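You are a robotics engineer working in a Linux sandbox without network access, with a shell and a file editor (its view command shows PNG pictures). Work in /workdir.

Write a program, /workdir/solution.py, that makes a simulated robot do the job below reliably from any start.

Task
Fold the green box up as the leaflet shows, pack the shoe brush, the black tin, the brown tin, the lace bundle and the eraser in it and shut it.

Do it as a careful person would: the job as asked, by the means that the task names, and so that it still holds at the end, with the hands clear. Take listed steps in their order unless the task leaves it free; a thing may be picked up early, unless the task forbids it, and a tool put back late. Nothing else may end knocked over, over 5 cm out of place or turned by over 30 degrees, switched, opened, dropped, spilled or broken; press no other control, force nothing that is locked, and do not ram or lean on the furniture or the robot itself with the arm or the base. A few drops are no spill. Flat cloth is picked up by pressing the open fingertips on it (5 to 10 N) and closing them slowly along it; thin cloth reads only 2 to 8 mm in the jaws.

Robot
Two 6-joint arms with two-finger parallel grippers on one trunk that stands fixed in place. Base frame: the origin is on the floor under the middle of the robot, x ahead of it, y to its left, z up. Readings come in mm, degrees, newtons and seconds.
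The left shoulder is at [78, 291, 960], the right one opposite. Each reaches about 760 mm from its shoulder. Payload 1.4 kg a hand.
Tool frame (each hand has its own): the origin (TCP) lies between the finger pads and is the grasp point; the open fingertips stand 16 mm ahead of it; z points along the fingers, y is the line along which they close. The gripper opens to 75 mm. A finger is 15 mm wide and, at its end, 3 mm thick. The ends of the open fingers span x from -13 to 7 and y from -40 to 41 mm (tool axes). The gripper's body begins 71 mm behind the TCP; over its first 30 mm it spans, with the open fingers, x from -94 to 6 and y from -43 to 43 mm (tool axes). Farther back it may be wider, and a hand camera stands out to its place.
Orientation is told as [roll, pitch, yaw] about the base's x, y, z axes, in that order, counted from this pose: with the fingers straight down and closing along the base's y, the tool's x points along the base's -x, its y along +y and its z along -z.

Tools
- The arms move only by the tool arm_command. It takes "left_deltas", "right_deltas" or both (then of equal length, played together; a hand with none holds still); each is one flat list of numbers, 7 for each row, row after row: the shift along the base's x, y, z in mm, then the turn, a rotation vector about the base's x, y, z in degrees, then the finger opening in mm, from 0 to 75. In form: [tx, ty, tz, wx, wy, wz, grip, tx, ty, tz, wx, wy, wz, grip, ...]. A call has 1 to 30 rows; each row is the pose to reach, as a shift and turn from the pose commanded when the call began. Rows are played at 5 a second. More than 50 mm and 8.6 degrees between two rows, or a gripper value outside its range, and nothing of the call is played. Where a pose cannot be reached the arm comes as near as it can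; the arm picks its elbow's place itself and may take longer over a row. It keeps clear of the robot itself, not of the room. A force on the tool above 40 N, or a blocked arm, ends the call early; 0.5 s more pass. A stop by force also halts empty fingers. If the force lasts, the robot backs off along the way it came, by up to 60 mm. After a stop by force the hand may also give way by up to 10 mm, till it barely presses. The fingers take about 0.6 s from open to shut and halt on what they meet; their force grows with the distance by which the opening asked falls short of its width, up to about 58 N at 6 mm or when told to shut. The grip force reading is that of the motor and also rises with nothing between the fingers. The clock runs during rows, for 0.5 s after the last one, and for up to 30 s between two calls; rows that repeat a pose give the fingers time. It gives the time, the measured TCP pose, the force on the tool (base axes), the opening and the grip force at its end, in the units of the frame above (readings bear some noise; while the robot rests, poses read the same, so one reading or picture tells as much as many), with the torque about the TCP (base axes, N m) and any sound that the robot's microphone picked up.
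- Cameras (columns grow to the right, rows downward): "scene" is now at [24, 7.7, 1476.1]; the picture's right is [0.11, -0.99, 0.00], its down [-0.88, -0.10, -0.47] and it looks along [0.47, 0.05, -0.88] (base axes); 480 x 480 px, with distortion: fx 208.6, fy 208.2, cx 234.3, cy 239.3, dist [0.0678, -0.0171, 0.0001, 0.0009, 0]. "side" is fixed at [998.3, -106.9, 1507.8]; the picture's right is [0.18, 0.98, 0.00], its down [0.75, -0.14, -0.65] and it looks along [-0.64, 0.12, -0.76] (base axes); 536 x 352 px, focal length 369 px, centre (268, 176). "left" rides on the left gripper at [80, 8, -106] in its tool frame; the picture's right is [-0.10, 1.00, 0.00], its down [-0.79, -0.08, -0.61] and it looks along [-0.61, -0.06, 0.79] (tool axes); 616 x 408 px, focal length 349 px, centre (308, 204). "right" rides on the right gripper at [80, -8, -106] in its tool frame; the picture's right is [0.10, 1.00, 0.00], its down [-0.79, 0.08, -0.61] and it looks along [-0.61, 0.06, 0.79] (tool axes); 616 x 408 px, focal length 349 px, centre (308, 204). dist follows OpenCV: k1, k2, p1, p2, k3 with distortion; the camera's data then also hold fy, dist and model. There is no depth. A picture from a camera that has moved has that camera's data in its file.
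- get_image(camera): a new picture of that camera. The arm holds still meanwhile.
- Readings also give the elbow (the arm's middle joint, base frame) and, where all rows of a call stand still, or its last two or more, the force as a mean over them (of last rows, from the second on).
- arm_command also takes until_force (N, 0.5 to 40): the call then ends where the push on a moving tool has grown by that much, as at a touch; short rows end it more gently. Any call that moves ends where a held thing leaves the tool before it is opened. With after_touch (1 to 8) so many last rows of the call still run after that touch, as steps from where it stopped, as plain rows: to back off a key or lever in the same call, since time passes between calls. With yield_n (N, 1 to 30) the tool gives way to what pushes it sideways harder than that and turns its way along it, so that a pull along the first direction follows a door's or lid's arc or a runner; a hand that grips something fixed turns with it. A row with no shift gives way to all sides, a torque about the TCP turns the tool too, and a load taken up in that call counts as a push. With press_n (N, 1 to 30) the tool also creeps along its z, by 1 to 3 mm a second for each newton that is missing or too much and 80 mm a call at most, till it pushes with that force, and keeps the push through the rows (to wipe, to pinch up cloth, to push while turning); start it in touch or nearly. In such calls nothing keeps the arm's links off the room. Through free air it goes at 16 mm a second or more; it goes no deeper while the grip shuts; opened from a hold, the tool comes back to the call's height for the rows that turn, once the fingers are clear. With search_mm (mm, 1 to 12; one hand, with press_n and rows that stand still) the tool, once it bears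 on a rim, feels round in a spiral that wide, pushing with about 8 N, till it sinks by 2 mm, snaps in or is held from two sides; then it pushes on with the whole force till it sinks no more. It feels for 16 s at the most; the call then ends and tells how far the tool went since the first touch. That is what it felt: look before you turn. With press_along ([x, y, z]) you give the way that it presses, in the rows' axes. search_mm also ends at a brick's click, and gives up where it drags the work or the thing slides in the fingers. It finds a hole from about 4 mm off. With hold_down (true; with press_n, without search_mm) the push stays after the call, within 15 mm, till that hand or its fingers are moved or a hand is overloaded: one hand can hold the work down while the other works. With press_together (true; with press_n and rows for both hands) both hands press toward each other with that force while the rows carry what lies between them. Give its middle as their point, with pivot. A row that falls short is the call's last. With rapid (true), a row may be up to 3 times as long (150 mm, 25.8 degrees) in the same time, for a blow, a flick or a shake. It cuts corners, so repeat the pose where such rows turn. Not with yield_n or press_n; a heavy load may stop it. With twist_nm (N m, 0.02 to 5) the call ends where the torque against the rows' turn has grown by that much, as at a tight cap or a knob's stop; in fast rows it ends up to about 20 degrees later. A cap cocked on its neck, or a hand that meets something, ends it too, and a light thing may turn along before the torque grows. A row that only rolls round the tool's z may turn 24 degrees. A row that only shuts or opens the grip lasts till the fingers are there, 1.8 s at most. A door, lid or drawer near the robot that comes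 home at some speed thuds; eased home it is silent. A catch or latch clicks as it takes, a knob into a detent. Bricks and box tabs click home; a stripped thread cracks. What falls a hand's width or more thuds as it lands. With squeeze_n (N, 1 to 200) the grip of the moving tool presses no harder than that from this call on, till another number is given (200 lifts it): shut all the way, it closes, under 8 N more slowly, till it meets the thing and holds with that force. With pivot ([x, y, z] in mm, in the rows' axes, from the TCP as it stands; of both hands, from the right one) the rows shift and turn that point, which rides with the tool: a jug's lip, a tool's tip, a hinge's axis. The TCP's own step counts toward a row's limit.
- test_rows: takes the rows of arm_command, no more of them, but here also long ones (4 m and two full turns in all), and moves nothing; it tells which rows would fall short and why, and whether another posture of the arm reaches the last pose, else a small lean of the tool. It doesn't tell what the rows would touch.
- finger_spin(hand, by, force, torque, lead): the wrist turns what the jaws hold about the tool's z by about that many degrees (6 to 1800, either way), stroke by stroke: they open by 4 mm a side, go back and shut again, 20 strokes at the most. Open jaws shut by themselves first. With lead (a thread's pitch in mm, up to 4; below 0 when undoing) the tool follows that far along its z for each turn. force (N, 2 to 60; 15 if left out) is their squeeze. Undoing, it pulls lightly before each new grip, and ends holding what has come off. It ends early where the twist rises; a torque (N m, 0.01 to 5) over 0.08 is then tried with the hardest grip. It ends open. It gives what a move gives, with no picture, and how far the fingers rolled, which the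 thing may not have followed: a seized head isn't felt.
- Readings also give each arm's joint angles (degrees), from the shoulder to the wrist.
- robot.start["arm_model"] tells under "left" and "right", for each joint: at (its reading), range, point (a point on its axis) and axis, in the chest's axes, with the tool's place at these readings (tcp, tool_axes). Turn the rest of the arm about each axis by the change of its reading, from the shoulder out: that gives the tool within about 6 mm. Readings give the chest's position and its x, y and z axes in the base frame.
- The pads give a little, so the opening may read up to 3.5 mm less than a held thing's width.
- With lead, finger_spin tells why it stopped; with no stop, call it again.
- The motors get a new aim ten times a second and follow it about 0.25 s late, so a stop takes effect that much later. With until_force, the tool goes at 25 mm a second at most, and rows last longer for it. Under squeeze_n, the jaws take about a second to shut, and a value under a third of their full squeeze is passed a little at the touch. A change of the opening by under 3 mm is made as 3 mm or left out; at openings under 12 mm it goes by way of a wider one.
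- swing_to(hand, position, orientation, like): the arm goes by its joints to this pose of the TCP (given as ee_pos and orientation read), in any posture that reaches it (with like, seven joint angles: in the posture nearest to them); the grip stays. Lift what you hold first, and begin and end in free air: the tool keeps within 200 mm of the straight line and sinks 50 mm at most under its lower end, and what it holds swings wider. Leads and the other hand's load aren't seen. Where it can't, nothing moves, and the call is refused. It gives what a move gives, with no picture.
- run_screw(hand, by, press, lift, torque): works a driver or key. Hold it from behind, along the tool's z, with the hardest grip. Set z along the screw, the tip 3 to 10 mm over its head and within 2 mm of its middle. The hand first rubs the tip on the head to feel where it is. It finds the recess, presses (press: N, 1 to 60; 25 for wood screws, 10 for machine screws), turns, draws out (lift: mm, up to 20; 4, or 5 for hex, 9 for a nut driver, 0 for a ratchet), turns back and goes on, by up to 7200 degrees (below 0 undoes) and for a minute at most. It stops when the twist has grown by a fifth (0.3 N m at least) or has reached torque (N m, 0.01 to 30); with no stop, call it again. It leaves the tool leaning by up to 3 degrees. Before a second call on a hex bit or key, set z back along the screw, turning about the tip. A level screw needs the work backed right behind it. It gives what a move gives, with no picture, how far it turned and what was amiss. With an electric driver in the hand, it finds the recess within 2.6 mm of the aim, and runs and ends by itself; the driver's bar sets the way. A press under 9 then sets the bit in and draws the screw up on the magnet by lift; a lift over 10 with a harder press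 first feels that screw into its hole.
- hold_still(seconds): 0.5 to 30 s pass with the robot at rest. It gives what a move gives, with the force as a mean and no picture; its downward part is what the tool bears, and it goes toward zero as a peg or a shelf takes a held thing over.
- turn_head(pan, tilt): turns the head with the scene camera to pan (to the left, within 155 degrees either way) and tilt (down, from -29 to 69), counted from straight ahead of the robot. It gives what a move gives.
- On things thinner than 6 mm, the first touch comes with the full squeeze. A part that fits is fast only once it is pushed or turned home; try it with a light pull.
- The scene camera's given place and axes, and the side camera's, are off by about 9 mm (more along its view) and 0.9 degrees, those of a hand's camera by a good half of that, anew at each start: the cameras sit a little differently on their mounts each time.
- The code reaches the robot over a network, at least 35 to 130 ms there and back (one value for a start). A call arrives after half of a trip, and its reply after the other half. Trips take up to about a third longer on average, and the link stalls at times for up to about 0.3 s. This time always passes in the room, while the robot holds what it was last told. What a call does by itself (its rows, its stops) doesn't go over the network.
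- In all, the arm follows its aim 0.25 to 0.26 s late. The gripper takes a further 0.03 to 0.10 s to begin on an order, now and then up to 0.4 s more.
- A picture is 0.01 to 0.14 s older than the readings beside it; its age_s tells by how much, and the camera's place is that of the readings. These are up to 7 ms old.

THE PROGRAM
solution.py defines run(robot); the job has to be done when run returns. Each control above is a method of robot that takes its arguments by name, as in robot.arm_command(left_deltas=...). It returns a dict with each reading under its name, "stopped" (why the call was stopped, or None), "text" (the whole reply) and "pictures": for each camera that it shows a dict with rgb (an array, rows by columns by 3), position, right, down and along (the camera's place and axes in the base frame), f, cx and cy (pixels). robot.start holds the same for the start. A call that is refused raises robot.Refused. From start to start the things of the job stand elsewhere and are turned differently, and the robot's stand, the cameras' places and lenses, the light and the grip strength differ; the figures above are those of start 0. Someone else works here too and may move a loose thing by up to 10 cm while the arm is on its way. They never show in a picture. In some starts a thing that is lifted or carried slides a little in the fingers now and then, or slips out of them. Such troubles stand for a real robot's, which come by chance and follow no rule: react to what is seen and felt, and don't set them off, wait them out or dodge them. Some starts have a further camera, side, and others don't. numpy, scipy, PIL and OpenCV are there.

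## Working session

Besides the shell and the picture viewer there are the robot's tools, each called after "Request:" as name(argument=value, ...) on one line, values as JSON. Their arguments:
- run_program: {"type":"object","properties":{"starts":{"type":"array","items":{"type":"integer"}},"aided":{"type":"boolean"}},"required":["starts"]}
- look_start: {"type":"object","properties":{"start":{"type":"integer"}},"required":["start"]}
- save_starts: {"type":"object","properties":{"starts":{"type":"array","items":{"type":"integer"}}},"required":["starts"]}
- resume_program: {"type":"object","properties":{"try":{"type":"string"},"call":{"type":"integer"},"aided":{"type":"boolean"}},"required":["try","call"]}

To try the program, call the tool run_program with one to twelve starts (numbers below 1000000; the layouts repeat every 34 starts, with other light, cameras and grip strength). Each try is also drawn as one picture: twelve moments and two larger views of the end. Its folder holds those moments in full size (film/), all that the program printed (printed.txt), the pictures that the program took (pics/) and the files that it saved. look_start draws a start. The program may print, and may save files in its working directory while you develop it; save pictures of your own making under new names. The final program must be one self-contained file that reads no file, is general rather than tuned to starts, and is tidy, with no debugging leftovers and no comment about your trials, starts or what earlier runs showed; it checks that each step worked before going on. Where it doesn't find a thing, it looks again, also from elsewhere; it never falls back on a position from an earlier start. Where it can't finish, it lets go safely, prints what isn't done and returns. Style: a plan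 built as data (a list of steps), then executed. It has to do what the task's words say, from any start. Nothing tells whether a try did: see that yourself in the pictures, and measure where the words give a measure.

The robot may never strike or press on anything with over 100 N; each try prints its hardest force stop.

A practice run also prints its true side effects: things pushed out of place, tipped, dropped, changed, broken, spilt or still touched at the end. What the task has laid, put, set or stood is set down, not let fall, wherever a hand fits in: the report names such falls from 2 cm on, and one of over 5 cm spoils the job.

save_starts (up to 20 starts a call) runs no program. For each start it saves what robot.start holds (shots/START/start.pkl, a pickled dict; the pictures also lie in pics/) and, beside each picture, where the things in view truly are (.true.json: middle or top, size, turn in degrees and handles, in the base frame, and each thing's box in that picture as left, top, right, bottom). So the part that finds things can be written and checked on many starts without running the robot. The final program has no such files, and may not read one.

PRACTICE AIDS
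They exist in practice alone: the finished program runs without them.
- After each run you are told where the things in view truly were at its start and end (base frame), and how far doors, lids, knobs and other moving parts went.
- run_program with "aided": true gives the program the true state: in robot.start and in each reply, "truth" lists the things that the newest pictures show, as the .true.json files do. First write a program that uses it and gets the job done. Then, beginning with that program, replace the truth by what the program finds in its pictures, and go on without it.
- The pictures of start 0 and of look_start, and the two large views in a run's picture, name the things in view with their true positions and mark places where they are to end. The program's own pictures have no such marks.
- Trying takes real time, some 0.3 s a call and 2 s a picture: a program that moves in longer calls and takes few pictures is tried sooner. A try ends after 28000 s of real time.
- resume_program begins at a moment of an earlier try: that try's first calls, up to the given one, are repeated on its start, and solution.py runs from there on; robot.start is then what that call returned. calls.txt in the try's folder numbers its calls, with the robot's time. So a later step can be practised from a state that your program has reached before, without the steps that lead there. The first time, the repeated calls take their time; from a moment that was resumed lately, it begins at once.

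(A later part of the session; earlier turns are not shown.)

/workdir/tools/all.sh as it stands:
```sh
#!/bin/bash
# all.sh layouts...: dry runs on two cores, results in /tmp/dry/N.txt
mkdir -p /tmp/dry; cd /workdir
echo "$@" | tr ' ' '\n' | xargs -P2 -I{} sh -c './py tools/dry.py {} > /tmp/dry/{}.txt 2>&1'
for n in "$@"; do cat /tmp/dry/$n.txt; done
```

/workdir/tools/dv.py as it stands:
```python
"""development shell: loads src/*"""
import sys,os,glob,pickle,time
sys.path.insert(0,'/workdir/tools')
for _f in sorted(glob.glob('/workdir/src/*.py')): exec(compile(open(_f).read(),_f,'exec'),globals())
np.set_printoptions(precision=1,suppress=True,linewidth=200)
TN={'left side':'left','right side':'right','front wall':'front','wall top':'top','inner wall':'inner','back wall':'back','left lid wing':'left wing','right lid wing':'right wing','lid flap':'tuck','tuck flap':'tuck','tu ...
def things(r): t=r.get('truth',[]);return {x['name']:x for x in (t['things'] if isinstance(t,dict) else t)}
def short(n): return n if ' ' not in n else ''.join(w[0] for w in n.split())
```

```bash
cd /workdir; ls -la src /tmp/new tools; pgrep -af "all.sh|dry.py"; cat /tmp/all.txt | tail -40
```

```text
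/tmp/new:
total 156
drwxr-xr-x 2 agent agent  4096 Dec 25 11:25 .
drwxrwxrwt 8 root  root  12288 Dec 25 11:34 ..
-rw-r--r-- 1 agent agent  2271 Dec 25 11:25 a_geometry.py
-rw-r--r-- 1 agent agent  9402 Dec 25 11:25 b_arm.py
-rw-r--r-- 1 agent agent  4570 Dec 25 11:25 c_box.py
-rw-r--r-- 1 agent agent 12029 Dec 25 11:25 d_motion.py
-rw-r--r-- 1 agent agent 20751 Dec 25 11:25 e_sight.py
-rw-r--r-- 1 agent agent 11028 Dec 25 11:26 f_watching.py
-rw-r--r-- 1 agent agent 18424 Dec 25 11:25 g_folding.py
-rw-r--r-- 1 agent agent 15865 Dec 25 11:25 h_strokes.py
-rw-r--r-- 1 agent agent  8272 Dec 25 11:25 i_packing.py
-rw-r--r-- 1 agent agent 12784 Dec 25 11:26 j_job.py
-rw-r--r-- 1 agent agent  2386 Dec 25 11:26 k_plan.py

src:
total 140
drwxr-xr-x  2 agent agent  4096 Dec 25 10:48 .
drwxr-xr-x 10 agent agent  4096 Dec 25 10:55 ..
-rw-r--r--  1 agent agent  2271 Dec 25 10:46 a_geometry.py
-rw-r--r--  1 agent agent  9402 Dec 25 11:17 b_arm.py
-rw-r--r--  1 agent agent  4570 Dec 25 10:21 c_box.py
-rw-r--r--  1 agent agent 12029 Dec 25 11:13 d_motion.py
-rw-r--r--  1 agent agent 20751 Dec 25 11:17 e_sight.py
-rw-r--r--  1 agent agent 11028 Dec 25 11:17 f_watching.py
-rw-r--r--  1 agent agent 18438 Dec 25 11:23 g_folding.py
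-rw-r--r--  1 agent agent 15865 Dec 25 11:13 h_strokes.py
-rw-r--r--  1 agent agent  8178 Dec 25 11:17 i_packing.py
-rw-r--r--  1 agent agent 11979 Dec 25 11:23 j_job.py
-rw-r--r--  1 agent agent  1934 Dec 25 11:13 k_plan.py

tools:
total 140
drwxr-xr-x  3 agent agent 4096 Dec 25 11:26 .
drwxr-xr-x 10 agent agent 4096 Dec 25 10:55 ..
drwxr-xr-x  2 agent agent 4096 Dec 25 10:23 __pycache__
-rwxr-xr-x  1 agent agent  250 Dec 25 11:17 all.sh
-rw-r--r--  1 agent agent 3407 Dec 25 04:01 cal.py
-rw-r--r--  1 agent agent 1151 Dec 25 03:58 cal1.py
-rw-r--r--  1 agent agent 2005 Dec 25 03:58 cal2.py
-rw-r--r--  1 agent agent 1138 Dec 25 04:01 cal3.py
-rw-r--r--  1 agent agent  314 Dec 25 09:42 calls.py
-rw-r--r--  1 agent agent 3366 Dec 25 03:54 dev.py
-rw-r--r--  1 agent agent 2345 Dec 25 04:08 dev2.py
-rw-r--r--  1 agent agent 2020 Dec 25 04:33 dev3.py
-rw-r--r--  1 agent agent 2414 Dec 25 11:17 dry.py
-rw-r--r--  1 agent agent  683 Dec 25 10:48 dv.py
-rw-r--r--  1 agent agent 1675 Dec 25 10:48 fake.py
-rw-r--r--  1 agent agent 4412 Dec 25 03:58 flat.py
-rw-r--r--  1 agent agent 1674 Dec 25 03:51 geo.py
-rw-r--r--  1 agent agent 1567 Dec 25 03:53 kin.py
-rw-r--r--  1 agent agent 1309 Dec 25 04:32 kp.py
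-rw-r--r--  1 agent agent 2273 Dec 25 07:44 lay.py
-rw-r--r--  1 agent agent 1984 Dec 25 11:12 map.py
-rw-r--r--  1 agent agent  754 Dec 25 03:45 mont.py
-rw-r--r--  1 agent agent 2076 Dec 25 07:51 old_push.txt
-rw-r--r--  1 agent agent 7940 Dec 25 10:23 ops.py
-rw-r--r--  1 agent agent  948 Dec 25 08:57 plot.py
-rw-r--r--  1 agent agent 1104 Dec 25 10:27 rep.py
-rw-r--r--  1 agent agent  610 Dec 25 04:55 sh.py
-rw-r--r--  1 agent agent 4523 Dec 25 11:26 shell.py
-rw-r--r--  1 agent agent 4278 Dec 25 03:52 tmpl.py
-rw-r--r--  1 agent agent  694 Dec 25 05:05 top.py
-rw-r--r--  1 agent agent 3271 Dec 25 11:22 why.py
8626 /bin/bash tools/all.sh 0 1 2 3 4 5 6 7 8 9 10 11 12 13 14 15 16 17 18 19 20 21 22 23 24 25 26 27 28 29 30 31 32 33
8638 xargs -P2 -I{} sh -c ./py tools/dry.py {} > /tmp/dry/{}.txt 2>&1
8727 sh -c ./py tools/dry.py 12 > /tmp/dry/12.txt 2>&1
8785 sh -c ./py tools/dry.py 13 > /tmp/dry/13.txt 2>&1
```

```bash
cd /workdir; pkill -f all.sh; pkill xargs; pkill -f dry.py; cp /tmp/new/*.py src/; cat src/a_geometry.py src/b_arm.py src/c_box.py src/d_motion.py
```

```text
import collections
import contextlib
import copy
import functools
import itertools
import re

import cv2
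import numpy as np
from scipy.interpolate import interp1d
from scipy.ndimage import map_coordinates
from scipy.optimize import least_squares
from scipy.spatial import ConvexHull
from scipy.spatial.distance import cdist
from scipy.spatial.transform import Rotation

# Lengths are in mm, angles in degrees, forces in N and moments in N m.
X, Y, Z = np.eye(3)
TABLE = 740.0


class Trouble(Exception):
    """A step cannot be done as things stand."""


def sin(a):
    return np.sin(np.radians(a))


def cos(a):
    return np.cos(np.radians(a))


def atan2(y, x):
    return np.degrees(np.arctan2(y, x))


def wrap(a):
    return (a + 180) % 360 - 180


def norm(v):
    return np.sqrt(np.square(v).sum(-1))


def unit(v):
    v = np.asarray(v, float)
    return v / np.maximum(norm(v), 1e-9)[..., None]


def dot(a, b):
    return (a * b).sum(-1)


def cross(a, b):
    return a[..., [1, 2, 0]] * b[..., [2, 0, 1]] - a[..., [2, 0, 1]] * b[..., [1, 2, 0]]


def rot(w):
    """Rotation matrices of rotation vectors."""
    w = np.radians(w)
    return cv2.Rodrigues(w)[0] if w.ndim == 1 else Rotation.from_rotvec(w).as_matrix()


def yawed(a):
    """Rotation matrices about the vertical."""
    c, s, o = cos(a), sin(a), np.zeros_like(a)
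    return np.stack([c, -s, o, s, c, o, o, o, o + 1], -1).reshape(*np.shape(a), 3, 3)


def rotvec(R):
    return Rotation.from_matrix(R).as_rotvec(degrees=True)


def apply(R, v):
    return (R @ np.asarray(v, float)[..., None])[..., 0]


def spread(a, b, step):
    """From a to b, both included, in steps of at most this size."""
    return np.linspace(a, b, int(np.ceil(abs(b - a) / step)) + 1)


def attitude(fingers, camera):
    """The tool's axes with the fingers pointing one way and the camera's side turned toward another."""
    z = unit(fingers)
    x = unit(camera - z * dot(z, np.asarray(camera, float))[..., None])
    return np.stack([x, cross(z, x), z], -1)


def leaning(lean, toward, roll):
    """Fingers down with the camera's side at azimuth roll, then tipped to point toward an azimuth."""
    return rot(lean * np.array([sin(toward), -cos(toward), 0])) @ attitude(-Z, np.array([cos(roll), sin(roll), 0]))
# ---------------------------------------------------------------- the arms

SOFTNESS = np.array([.716, .716, .716, 5.2, 5.2, 5.2])   # a joint's give, degrees per N m
FLEX = np.array([.05, .05, .03, .3, .3, .1])             # give that the motors do not read
PLAY = np.array([0, 0, 0, .15, .15, .3])
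TIP = np.array([0, 0, 16.])
# Balls that cover the hand (x, y, z, radius); a finger's y counts from its pad.
FINGER_BALLS = np.array([[0, 1, 11, 6], [-3, 2, 0, 9], [-4, 4, -15, 11], [-23, 3, -15, 10], [-3, 10, -35, 12],
                         [-48, 5, -35, 12], [-3, 17, -57, 12], [-45, 16, -57, 15], [-85, 17, -57, 13]], float)
BODY_BALLS = np.array([[-12, 24, -86, 16], [-12, -24, -86, 16], [-78, 20, -86, 18], [-78, -20, -86, 18],
                       [-44, 0, -120, 29], [-44, 0, -155, 31], [88, 0, -120, 17], [55, 0, -118, 9], [22, 0, -118, 9]], float)
RADII = np.r_[np.repeat(FINGER_BALLS[:, 3], 2), BODY_BALLS[:, 3], 29, 31, 31, 48, 41, 36, 36, 40, 55, 40, 40, 40]


def hand_balls(p, R, grip):
    grip = np.broadcast_to(grip, p.shape[:-1])[..., None, None]
    sides = np.tile([[1, 1, 1], [1, -1, 1]], (len(FINGER_BALLS), 1))
    fingers = (np.repeat(FINGER_BALLS[:, :3], 2, 0) + grip / 2 * Y) * sides
    return p[..., None, :] + np.concatenate([fingers, BODY_BALLS[:, :3] + 0 * grip], -2) @ np.swapaxes(R, -1, -2)


def finger_rim():
    """Points along the edges of one finger whose pad lies at y = 0."""
    edges = [[(6.5, 2.3, 16), (6.5, 6, -2), (6.5, 13, -25), (6.5, 25, -52)], [(6.5, 0, 16), (6.5, 0, -52)],
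             [(-6, 2.3, 16), (-64, 6, -42), (-94, 25, -52)], [(-6, 0, 16), (-64, 0, -42), (-94, 0, -52)]]
    return np.concatenate([np.linspace(a, b, int(norm(np.subtract(b, a)) / 1.5)) for e in edges for a, b in zip(e, e[1:])])


RIM = finger_rim()


def fingers(grip):
    return np.r_[RIM + grip / 2 * Y, (RIM + grip / 2 * Y) * [1, -1, 1]]


def lowest(R, points):
    """The middle of those points of the tool that would touch a table first."""
    height = points @ R[2]
    return points[height < height.min() + .3].mean(0)


PRESSES = np.array([leaning(lean, toward, roll) for lean in (0, 15, 28, 40, 52)
                    for toward in range(0, 360, 30 if lean else 360) for roll in range(0, 360, 30)])
PRESS_TIPS = np.array([lowest(R, fingers(0)) for R in PRESSES])


def tool_pose(reply, name):
    turn = Rotation.from_euler("xyz", reply[name + "_orientation"], degrees=True)
    return np.array(reply[name + "_ee_pos"]), turn.as_matrix() * [-1, 1, -1]


def camera_pose(data):
    return np.array(data["position"], float), rot(rotvec(np.array([data["right"], data["down"], data["along"]]).T))


class Arm:
    """Kinematics of one arm in the angles azimuth, shoulder, elbow, wrist pitch, wrist swing and roll.

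    The motors' readings differ from the true angles; `errors` holds the joints' offsets (0:6), the shift of
    the arm's foot (6:9), of its camera (9:12), the camera's turn (12:15), and extra flex and play (15:27).
    """

    def __init__(self, name, start):
        model, used = start["arm_model"][name], [0, 1, 3, 4, 5, 6]
        origin, axes = np.array(start["chest position"]), np.array(start["chest axes"])
        point, axis = np.array(model["point"])[used] @ axes + origin, np.array(model["axis"])[used] @ axes
        tcp, R = model["tcp"] @ axes + origin, rot(rotvec((model["tool_axes"] @ axes).T))
        wrist = point[5] + R[:, 2] * dot(point[4] - point[5], R[:, 2])
        self.name = name
        self.foot = np.r_[point[0, :2], point[1, 2]]
        self.lengths = norm(np.diff([self.foot, *point[1:4], wrist], axis=0))
        self.wrist = (wrist - tcp) @ R
        now = self.angles(tcp, R)
        sign = np.sign(dot(self.chain(now)[3], axis))[:, None]
        spans = np.array(model["range"])[used] - np.array(model["at"])[used, None]
        self.low, self.high = np.sort(now[:, None] + sign * spans).T
        self.errors = np.zeros(27)
        (p, R), (eye, view) = tool_pose(start, name), camera_pose(start["pictures"][name])
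        self.mount = (eye - p) @ R, R.T @ view

    def chain(self, a):
        """The tool's place and axes, and a point and the axis of each joint."""
        o = np.zeros_like(a[..., 0])
        out, across = np.stack([cos(a[..., 0]), sin(a[..., 0]), o], -1), np.stack([-sin(a[..., 0]), cos(a[..., 0]), o], -1)
        points, pitch = [self.foot + 0 * out, self.foot + self.lengths[0] * out], o
        for i in (1, 2, 3):
            pitch = pitch + a[..., i]
            link = cos(pitch)[..., None] * out - sin(pitch)[..., None] * Z
            points.append(points[-1] + self.lengths[i] * link)
        swing = sin(pitch)[..., None] * out + cos(pitch)[..., None] * Z
        z = cos(a[..., 4:5]) * link + sin(a[..., 4:5]) * across
        side = cos(a[..., 4:5]) * across - sin(a[..., 4:5]) * link
        c, s = cos(a[..., 5:]), sin(a[..., 5:])
        R = np.stack([s * side - c * swing, c * side + s * swing, z], -1)
        return (points[4] - R @ self.wrist, R, np.stack(points + points[-1:], -2),
                np.stack([Z + 0 * out, across, across, across, swing, z], -2))

    def angles(self, p, R):
        """The angles for a pose of the tool, NaN where it is too far."""
        w, z = p + R @ self.wrist - self.foot, R[..., 2]
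        azimuth = atan2(w[..., 1], w[..., 0])
        o = np.zeros_like(azimuth)
        out, across = np.stack([cos(azimuth), sin(azimuth), o], -1), np.stack([-sin(azimuth), cos(azimuth), o], -1)
        swing, pitch = np.degrees(np.arcsin(np.clip(dot(z, across), -1, 1))), atan2(-z[..., 2], dot(z, out))
        offset, upper, fore, link = self.lengths
        r, down = dot(w, out) - offset - link * cos(pitch), -w[..., 2] - link * sin(pitch)
        bend = (r * r + down * down - upper ** 2 - fore ** 2) / (2 * upper * fore)
        elbow = np.degrees(np.arccos(np.where(abs(bend) < 1, bend, np.nan)))
        shoulder = atan2(down, r) - atan2(fore * sin(elbow), upper + fore * cos(elbow))
        along = cos(pitch)[..., None] * out - sin(pitch)[..., None] * Z
        side = cos(swing)[..., None] * across - sin(swing)[..., None] * along
        roll = atan2(dot(R[..., 1], cross(along, across)), dot(R[..., 1], side))
        return np.stack([azimuth, shoulder, elbow, wrap(pitch - shoulder - elbow), swing, roll], -1)

    def torques(self, a, wrench):
        """The joint torques with which the tool exerts a force and a moment about the TCP."""
        p, _, points, axes = self.chain(a)
        return dot(axes, cross((p[..., None, :] - points) / 1000, wrench[..., None, :3]) + wrench[..., None, 3:])

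    def weight(self, a):
        """The torques of the arm's own weight."""
        p, R, points, axes = self.chain(a)
        masses = [(1.5, 1, points[..., 1:3, :].mean(-2)), (1., 2, points[..., 2:4, :].mean(-2)),
                  (.9, 3, points[..., 4, :]), (.7, 5, p + R @ np.array([-40, 0, -100.]))]
        return sum(dot(axes, cross(c[..., None, :] - points, -.0098 * m * Z)) * (np.arange(6) <= last)
                   for m, last, c in masses)

    def misreading(self, a, errors=None, weight=None):
        """The true angles less those that are read."""
        e, t = self.errors if errors is None else errors, self.weight(a) if weight is None else weight
        return e[:6] + (FLEX + e[15:21]) * t + (PLAY + e[21:]) * np.tanh(10 * t)

    def solve(self, p, R):
        """The true angles that truly put the tool there."""
        return self.angles(p - self.errors[6:9], R)

    def pose(self, a):
        p, R = self.chain(a)[:2]
        return p + self.errors[6:9], R

    def camera(self, read, errors, weight=None):
        """The true place and axes of the hand's camera at these readings."""
        p, R = self.chain(read + self.misreading(read, errors, weight))[:2]
        return p + errors[6:9] + R @ (self.mount[0] + errors[9:12]), R @ rot(errors[12:15]) @ self.mount[1]

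    def aim(self, a, torques=0):
        """The angles to command for true angles while the joints push with these torques."""
        return a - self.misreading(a) + (SOFTNESS + FLEX) * torques

    def room(self, a):
        """Degrees left to the nearest end of a joint, or to the stretched elbow."""
        left = np.minimum(np.minimum(a - self.low, self.high - a).min(-1), a[..., 2] - 15)
        return np.nan_to_num(left, nan=-99)

    def slack(self, a, aim):
        """How many mm farther the command could lie off the arm before the arm counts as blocked."""
        return np.minimum(140 - norm(self.chain(aim)[0] - self.chain(a - self.misreading(a))[0]),
                          6 * (14.4 - abs(aim - a + self.misreading(a)).max(-1)))

    def balls(self, a, grip):
        """The middles of the balls that cover the hand and the arm; RADII go with them."""
        p, R, points, axes = self.chain(a)
        shoulder, elbow, fore, wrist = (points[..., i, :] for i in (1, 2, 3, 4))
        link, swing = unit(wrist - fore), axes[..., 4, :]
        bow = cross(axes[..., 3, :], unit(elbow - fore))
        links = [wrist + 38 * swing, wrist + 73 * swing + 3 * link, wrist + 70 * swing - 22 * link, fore + 8 * link,
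                 *(fore + (elbow - fore) * t + bow * b for t, b in ((.1, 15), (.3, 25), (.5, 30), (.7, 32), (.95, 25))),
                 *(elbow + (shoulder - elbow) * t for t in (.25, .5, .75))]
        return np.concatenate([hand_balls(p, R, grip), np.stack(links, -2)], -2) + self.errors[6:9]
# ---------------------------------------------------------------- the box

CARD = 3.0


def rectangle(u, v0, v1):
    return [(-u, v0), (u, v0), (u, v1), (-u, v1)]


def blank():
    """Each panel of the flat blank: its parent, the way out from its crease, the crease's distance, its outline.

    u runs from the base's middle to the right side, v to the lid. Folding the base tips the box onto its back.
    """
    tabs = [(-95.5, -203.3), (-73, -203.3), (-72, -206.3), (-41, -206.3), (-40, -203.3)]
    panels = {
        "base": (None, -Y, -91.5, rectangle(101.5, -91.5, 91.5)),
        "front": ("base", -Y, 91.5, rectangle(101.5, -144.5, -91.5)),
        "top": ("front", -Y, 144.5, [(-98.3, -151.5), (98.3, -151.5), (101.5, -144.5), (-101.5, -144.5)]),
        "inner": ("top", -Y, 151.5, tabs + [(-u, v) for u, v in tabs[::-1]] + [(98.3, -151.5), (-98.3, -151.5)]),
        "back": ("base", Y, 91.5, rectangle(101.5, 91.5, 144.5)),
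        "lid": ("back", Y, 144.5, rectangle(97, 144.5, 317.5)),
        "tuck": ("lid", Y, 317.5, [(-92, 317.5), (92, 317.5), (80, 362), (-80, 362)]),
    }
    ear = np.array([(104.5, 88), (152.3, 88), (152.3, 129), (143, 148), (104.5, 148)])
    wing = np.array([(97, 150), (106, 152.5), (113, 157), (124, 169), (132, 181.5), (141.7, 200), (141.7, 293.5),
                     (97, 310.5)])
    for side, s in (("left", -1), ("right", 1)):
        panels[side] = ("base", s * X, 101.5, np.array([(101.5, -88), (154.4, -88), (154.4, 88), (101.5, 88)]) * [s, 1])
        panels[side + " front ear"] = (side, -Y, 88, ear * [s, -1])
        panels[side + " back ear"] = (side, Y, 88, ear * [s, 1])
        panels[side + " wing"] = ("lid", s * X, 97, wing * [s, 1])
    return {name: (*p[:3], np.c_[p[3], np.zeros(len(p[3]))]) for name, p in panels.items()}


PANELS = blank()
AXES = {name: cross(panel[1], Z) for name, panel in PANELS.items()}
EDGES = {name: np.concatenate([np.linspace(a, b, int(norm(b - a) / 40) + 1, endpoint=False)
                               for a, b in zip(p[3], np.roll(p[3], -1, 0))]) for name, p in PANELS.items()}


def family(name):
    """A panel and all that hangs on it."""
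    names = [name]
    for other, panel in PANELS.items():
        if panel[0] in names:
            names.append(other)
    return names


class Box:
    """Where the box stands and how far each crease is folded."""

    def __init__(self, x, y, yaw, folds=()):
        self.x, self.y, self.yaw = self.where = np.array([x, y, yaw], float)
        self.folds = {**dict.fromkeys(PANELS, 0.), **dict(folds)}
        self.R, self.origin = rot(yaw * Z), np.array([x, y, TABLE])
        self.frames = {None: (self.R, self.origin + CARD / 2 * Z)}
        for name, (parent, out, distance, _) in PANELS.items():
            R, t = self.frames[parent]
            turned = R @ rot(AXES[name] * self.folds[name])
            self.frames[name] = turned, t + (R - turned) @ out * distance

    def folded(self, folds):
        return Box(self.x, self.y, self.yaw, {**self.folds, **folds})

    def place(self, point):
        """A point given in u, v and the height over the table."""
        return self.origin + apply(self.R, point)

    def on(self, name, point):
        """Where a point of the flat blank is now; its third value counts inward from the card's middle."""
        R, t = self.frames[name]
        return t + apply(R, point)

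    def crease(self, name):
        """A point on a panel's crease and the axis about which it folds."""
        return self.on(name, PANELS[name][1] * PANELS[name][2]), self.frames[name][0] @ AXES[name]

    def changed(self, change):
        """The box with its x, y, yaw and then each of its folds changed by so much."""
        return Box(*(self.where + change[:3]), {name: self.folds[name] + c for name, c in zip(PANELS, change[3:])})

    def rim(self):
        """Points along the edges of all panels."""
        return np.concatenate([self.on(name, points) for name, points in EDGES.items()])

    def carried(self, points, places):
        """Where these points would be if the box stood at each of the places (x, y, yaw)."""
        turn = yawed(places[:, 2] - self.yaw)
        return (points - self.origin) @ turn.swapaxes(1, 2) + (places * [1, 1, 0] + TABLE * Z)[:, None]

    def blocks(self, without=()):
        """The panels as obstacles."""
        spans = {name: (p[3].min(0), p[3].max(0)) for name, p in PANELS.items() if name not in without}
        return [(self.on(name, (a + b) / 2), self.frames[name][0], (b - a + CARD * Z) / 2) for name, (a, b) in spans.items()]
# ---------------------------------------------------------------- moving

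BEAM = (np.array([42, 0, 847.]), np.eye(3), np.array([122, 440, 48.]))   # the robot's own cross beam
COLUMN = (np.array([0, 0, 700.]), np.eye(3), np.array([85, 85, 100.]))
TABLETOP = (np.array([400, 0, TABLE - 500]), np.eye(3), np.array([900, 900, 500.]))
FINGERS = 2 * len(FINGER_BALLS)
HAND = FINGERS + len(BODY_BALLS)


def distances(points, blocks):
    """The distance from each point to the nearest block."""
    middles, axes, halves = (np.array(part) for part in zip(*blocks))
    local = (points @ np.concatenate(axes, 1)).reshape(*points.shape[:-1], len(blocks), 3) - np.einsum("bi,bij->bj", middles, axes)
    return norm(np.maximum(abs(local) - halves, 0)).min(-1)


def gaps(balls, blocks):
    return distances(balls, blocks) - RADII[:balls.shape[-2]]


def tucked(balls):
    """How far the hand stays from its own upper arm."""
    apart = norm(balls[..., FINGERS:HAND, None, :] - balls[..., None, -3:, :]).min(-1)
    return (apart - RADII[FINGERS:HAND]).min(-1) - RADII[-1]


def between(balls, others):
    """The distance from each pose of one arm to the nearest of the other arm's poses."""
    b = others.reshape(-1, 3)
    nearest = [(cdist(part.reshape(-1, 3), b) - np.resize(RADII, len(b))).min(-1).reshape(len(part), len(RADII))
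               for part in np.array_split(balls, len(balls) // 100 + 1)]
    return (np.concatenate(nearest) - RADII).min(-1)


def way(p, R, grip, force=(0, 0, 0), tip=TIP, moment=(0, 0, 0)):
    """A waypoint: the tool's point tip is at p and exerts a force and a moment there."""
    lever = R @ tip
    return p - lever, R, grip, np.r_[force, moment + cross(lever / 1000, np.asarray(force))]


class Hand(Arm):
    """An arm with what it was last told and what it last read."""

    def __init__(self, name, start):
        super().__init__(name, start)
        self.friction = np.array([.2, .5, .5, .45, .35, .3])   # how far a joint stays behind its command
        self.grip, self.wrench, self.heading = start[name + "_grip_width"], np.zeros(6), np.zeros(6)
        self.parked = np.array([15 if name == "left" else -15, -100, 95, 85, 0, 0.])
        self.note(start)
        self.let_be()

    def note(self, reply):
        self.read = self.angles(*tool_pose(reply, self.name))
        self.opening = reply[self.name + "_grip_width"]

    def let_be(self):
        """Take the pose that is read as the one commanded."""
        self.command, self.wrench, self.heading = self.read, np.zeros(6), np.zeros(6)
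        self.target = self.actual()

    def actual(self):
        """The true angles now."""
        load = self.command - self.read
        load = (load - np.clip(load, -self.friction, self.friction)) / SOFTNESS
        return self.read + self.misreading(self.read) - FLEX * load

    def at(self, tip=TIP):
        p, R = self.pose(self.actual())
        return p + R @ tip

    def posture(self, waypoint):
        """The angles and the opening at a waypoint."""
        return self.solve(*waypoint[:2]), waypoint[2]

    def lag(self):
        """How far the TCP stays behind where it is meant to be."""
        return self.pose(self.target)[0] - self.pose(self.actual())[0]

    def line(self, waypoints, step=30, turn=6.):
        """The rows (angles, opening, wrench) that lead straight through the waypoints."""
        rows, (p0, R0), grip0, wrench0 = [], self.pose(self.target), self.grip, self.wrench
        for p, R, grip, wrench in waypoints:
            w = rotvec(R @ R0.T)
            n = int(max(norm(p - p0) / step, norm(w) / turn, norm((wrench - wrench0)[:3]) / 3.1) + 1)
            t = np.arange(1, n + 1)[:, None] / n
            rows += zip(self.solve(p0 + (p - p0) * t, rot(w * t) @ R0), grip0 + (grip - grip0) * t[:, 0],
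                        wrench0 + (wrench - wrench0) * t)
            p0, R0, grip0, wrench0 = p, R, grip, wrench
        if min(self.room(row[0]) for row in rows) < -1:
            raise Trouble(f"the {self.name} hand cannot reach that")
        return rows

    def commands(self, rows):
        """The angles to command for these rows, with the joints' give and friction allowed for."""
        out = []
        for a, self.grip, self.wrench in rows:
            self.heading = np.clip(self.heading + (a - self.target) / .15, -1, 1)
            self.target = a
            aim = self.aim(a, self.torques(a, self.wrench)) + self.friction * self.heading
            out.append(np.r_[np.clip(aim, self.low + .3, self.high - .3), self.grip])
        return out


class Body:
    """Both arms, and the way to the robot."""

    def __init__(self, robot):
        self.robot, self.reply = robot, robot.start
        self.hands = self.left, self.right = Hand("left", robot.start), Hand("right", robot.start)
        self.furniture, self.box = [BEAM], None
        self.carrying, self.clicks = False, 0

    def other(self, hand):
        return self.right if hand is self.left else self.left

    def take_in(self, reply):
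        self.reply = reply
        self.clicks += sum(line.count("click") for line in reply["text"].split("\n") if line.startswith("heard"))
        for hand in self.hands:
            hand.note(reply)

    def wait(self, seconds):
        self.take_in(self.robot.hold_still(seconds=seconds))

    def play(self, tracks, **options):
        """Play rows for one hand or both. Card that comes and goes between open fingers is no reason to stop."""
        count = max(map(len, tracks.values()))
        commands = np.array([h.commands(tracks[h] + tracks[h][-1:] * (count - len(tracks[h]))) if h in tracks
                             else [np.r_[h.command, h.grip]] * count for h in self.hands])
        while commands.size:
            commands = np.concatenate([[[np.r_[h.command, c[0, 6]]] for h, c in zip(self.hands, commands)], commands], 1)
            poses = [h.chain(c[:, :6])[:2] for h, c in zip(self.hands, commands)]
            sizes = np.max([np.maximum(norm(np.diff(p, axis=0)) / 46, norm(rotvec(R[1:] @ R[:-1].swapaxes(1, 2))) / 8)
                            for p, R in poses], 0)
            times = np.concatenate([[0]] + [i + np.linspace(0, 1, int(size) + 2)[1:] for i, size in enumerate(sizes)])
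            commands = interp1d(range(commands.shape[1]), commands, axis=1)(times)
            deltas = {}
            for hand, c in zip(self.hands, commands[:, :31]):
                p, R = hand.chain(c[:, :6])[:2]
                deltas[hand.name + "_deltas"] = np.c_[p - p[0], rotvec(R @ R[0].T), np.clip(c[:, 6], 0, 75)][1:].ravel().tolist()
                hand.command = c[-1, :6]
            self.take_in(self.robot.arm_command(**deltas, **options))
            stopped = self.reply["stopped"] or ""
            short = [line for line in self.reply["text"].split("\n") if "out of reach" in line]
            if "left the tool" in stopped and not self.carrying and not short:
                for hand in self.hands:
                    hand.command = hand.read
                row = re.search(r"row (\d+)", stopped)
                commands = commands[:, min(int(row[1]) if row else 30, 30, len(times) - 1):]
            elif stopped or short:
                for hand in self.hands:
                    hand.let_be()
                raise Trouble(f"a move was cut short: {stopped or short[0]}")
            else:
                commands = commands[:, 31:]

    def move(self, ways, step=30, turn=6., rest=1, **options):
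        """Move one hand or both straight through their waypoints."""
        tracks = {hand: hand.line(waypoints, step, turn) for hand, waypoints in ways.items()}
        self.play({hand: rows + rows[-1:] * rest for hand, rows in tracks.items()}, **options)

    def grasp(self, hand, grip, **options):
        self.play({hand: [(hand.target, grip, hand.wrench)] * 5}, **options)

    def clearance(self, hand, a, grip, blocks, others=None):
        """How far an arm in these postures stays from the furniture, the table, the blocks and the other arm."""
        balls = hand.balls(a, grip)
        free = np.minimum(gaps(balls, self.furniture + [TABLETOP] + blocks).min(-1), tucked(balls) - 10)
        return free if others is None else np.minimum(free, between(balls, others) - 10)

    def route(self, hand, start, goal, width, blocks, others):
        """The postures on the shortest of many detours that keeps clear of everything, if there is one."""
        weights = np.array([1, 1, 1, .8, .7, .6])

        def raised(a, height):
            p, R = hand.pose(a)
            return hand.solve(p + height * Z, R)

        def through(stops):
            legs = [np.linspace(a, b, int(abs((b - a) * weights).max() / 3) + 2)[1:] for a, b in zip(stops, stops[1:])]
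            return np.concatenate(legs)

        def routes():
            yield [start, goal]
            random = np.random.default_rng(0)
            ups, downs = ([raised(a, height) for height in (0, 40, 90, 160, 240)] for a in (start, goal))
            ups, downs = ([a for a in these if hand.room(a) > 0] or these[:1] for these in (ups, downs))
            detours = (start + goal) / 2 + random.normal(size=(160, 6)) * [35, 25, 25, 20, 20, 20] - [0, 15, 0, 0, 0, 0]
            found = [[start, a, b, goal] for a, b in itertools.product(ups, downs)]
            found += [[start, random.choice(ups[:3]), a, random.choice(downs[:3]), goal] for a in detours if hand.room(a) > 0]
            yield from sorted(found, key=lambda stops: abs(np.diff(stops, axis=0) * weights).max(1).sum())

        ends = self.clearance(hand, np.array([start, goal]), width, blocks, others)
        best, best_margin = None, -99
        for stops in routes() if between(hand.balls(goal, width)[None], others)[0] > 0 else ():
            path = through(stops)
            gone = np.arange(1, len(path) + 1)
            wanted = np.minimum(np.minimum(ends[0] + 3 * gone - 4, ends[1] + 3 * gone[::-1] - 4), 30)
            free = self.clearance(hand, path, width, blocks, others)
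            margin = (free - wanted).min()
            if margin > best_margin and (free > np.minimum(wanted, 8) - 4).all():
                best, best_margin = list(path[:-1][1::2]) + [goal, goal], margin
            if margin >= 0:
                break
        return best

    def follow(self, hand, path, grip):
        if abs(path[-1] - hand.target).max() > .1 or grip != hand.grip:
            self.play({hand: [(a, grip, np.zeros(6)) for a in path]})
            if (abs(hand.command - hand.read) > hand.friction + .4).any():
                hand.command = hand.read + .6 * hand.friction * hand.heading
                self.play({hand: [(path[-1], grip, np.zeros(6))] * 2})

    def travel(self, goals, blocks=None, parking=True):
        """Bring one hand or both through free air, each to its posture and opening; if need be, hands are parked first."""
        blocks = (self.box.blocks() if self.box else []) if blocks is None else blocks
        parks, known = {hand: (hand.parked, hand.grip) for hand in self.hands}, {}
        for parked, order in itertools.product([(), *zip(self.hands), self.hands, self.hands[::-1]] if parking else [()],
                                               itertools.permutations(goals)):
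            now, legs = {hand: (hand.target, hand.opening) for hand in self.hands}, []
            for hand, (goal, grip) in [(hand, parks[hand]) for hand in parked] + [(hand, goals[hand]) for hand in order]:
                other, (start, opening) = self.other(hand), now[hand]
                key = hand, *start, *goal, *now[other][0]
                if key not in known:
                    known[key] = self.route(hand, start, goal, max(grip, opening), blocks, other.balls(*now[other]))
                if known[key] is None:
                    break
                now[hand], legs = (goal, grip), legs + [(hand, known[key], grip)]
            else:
                for leg in legs:
                    self.follow(*leg)
                return
        raise Trouble("the hands find no clear way")
```

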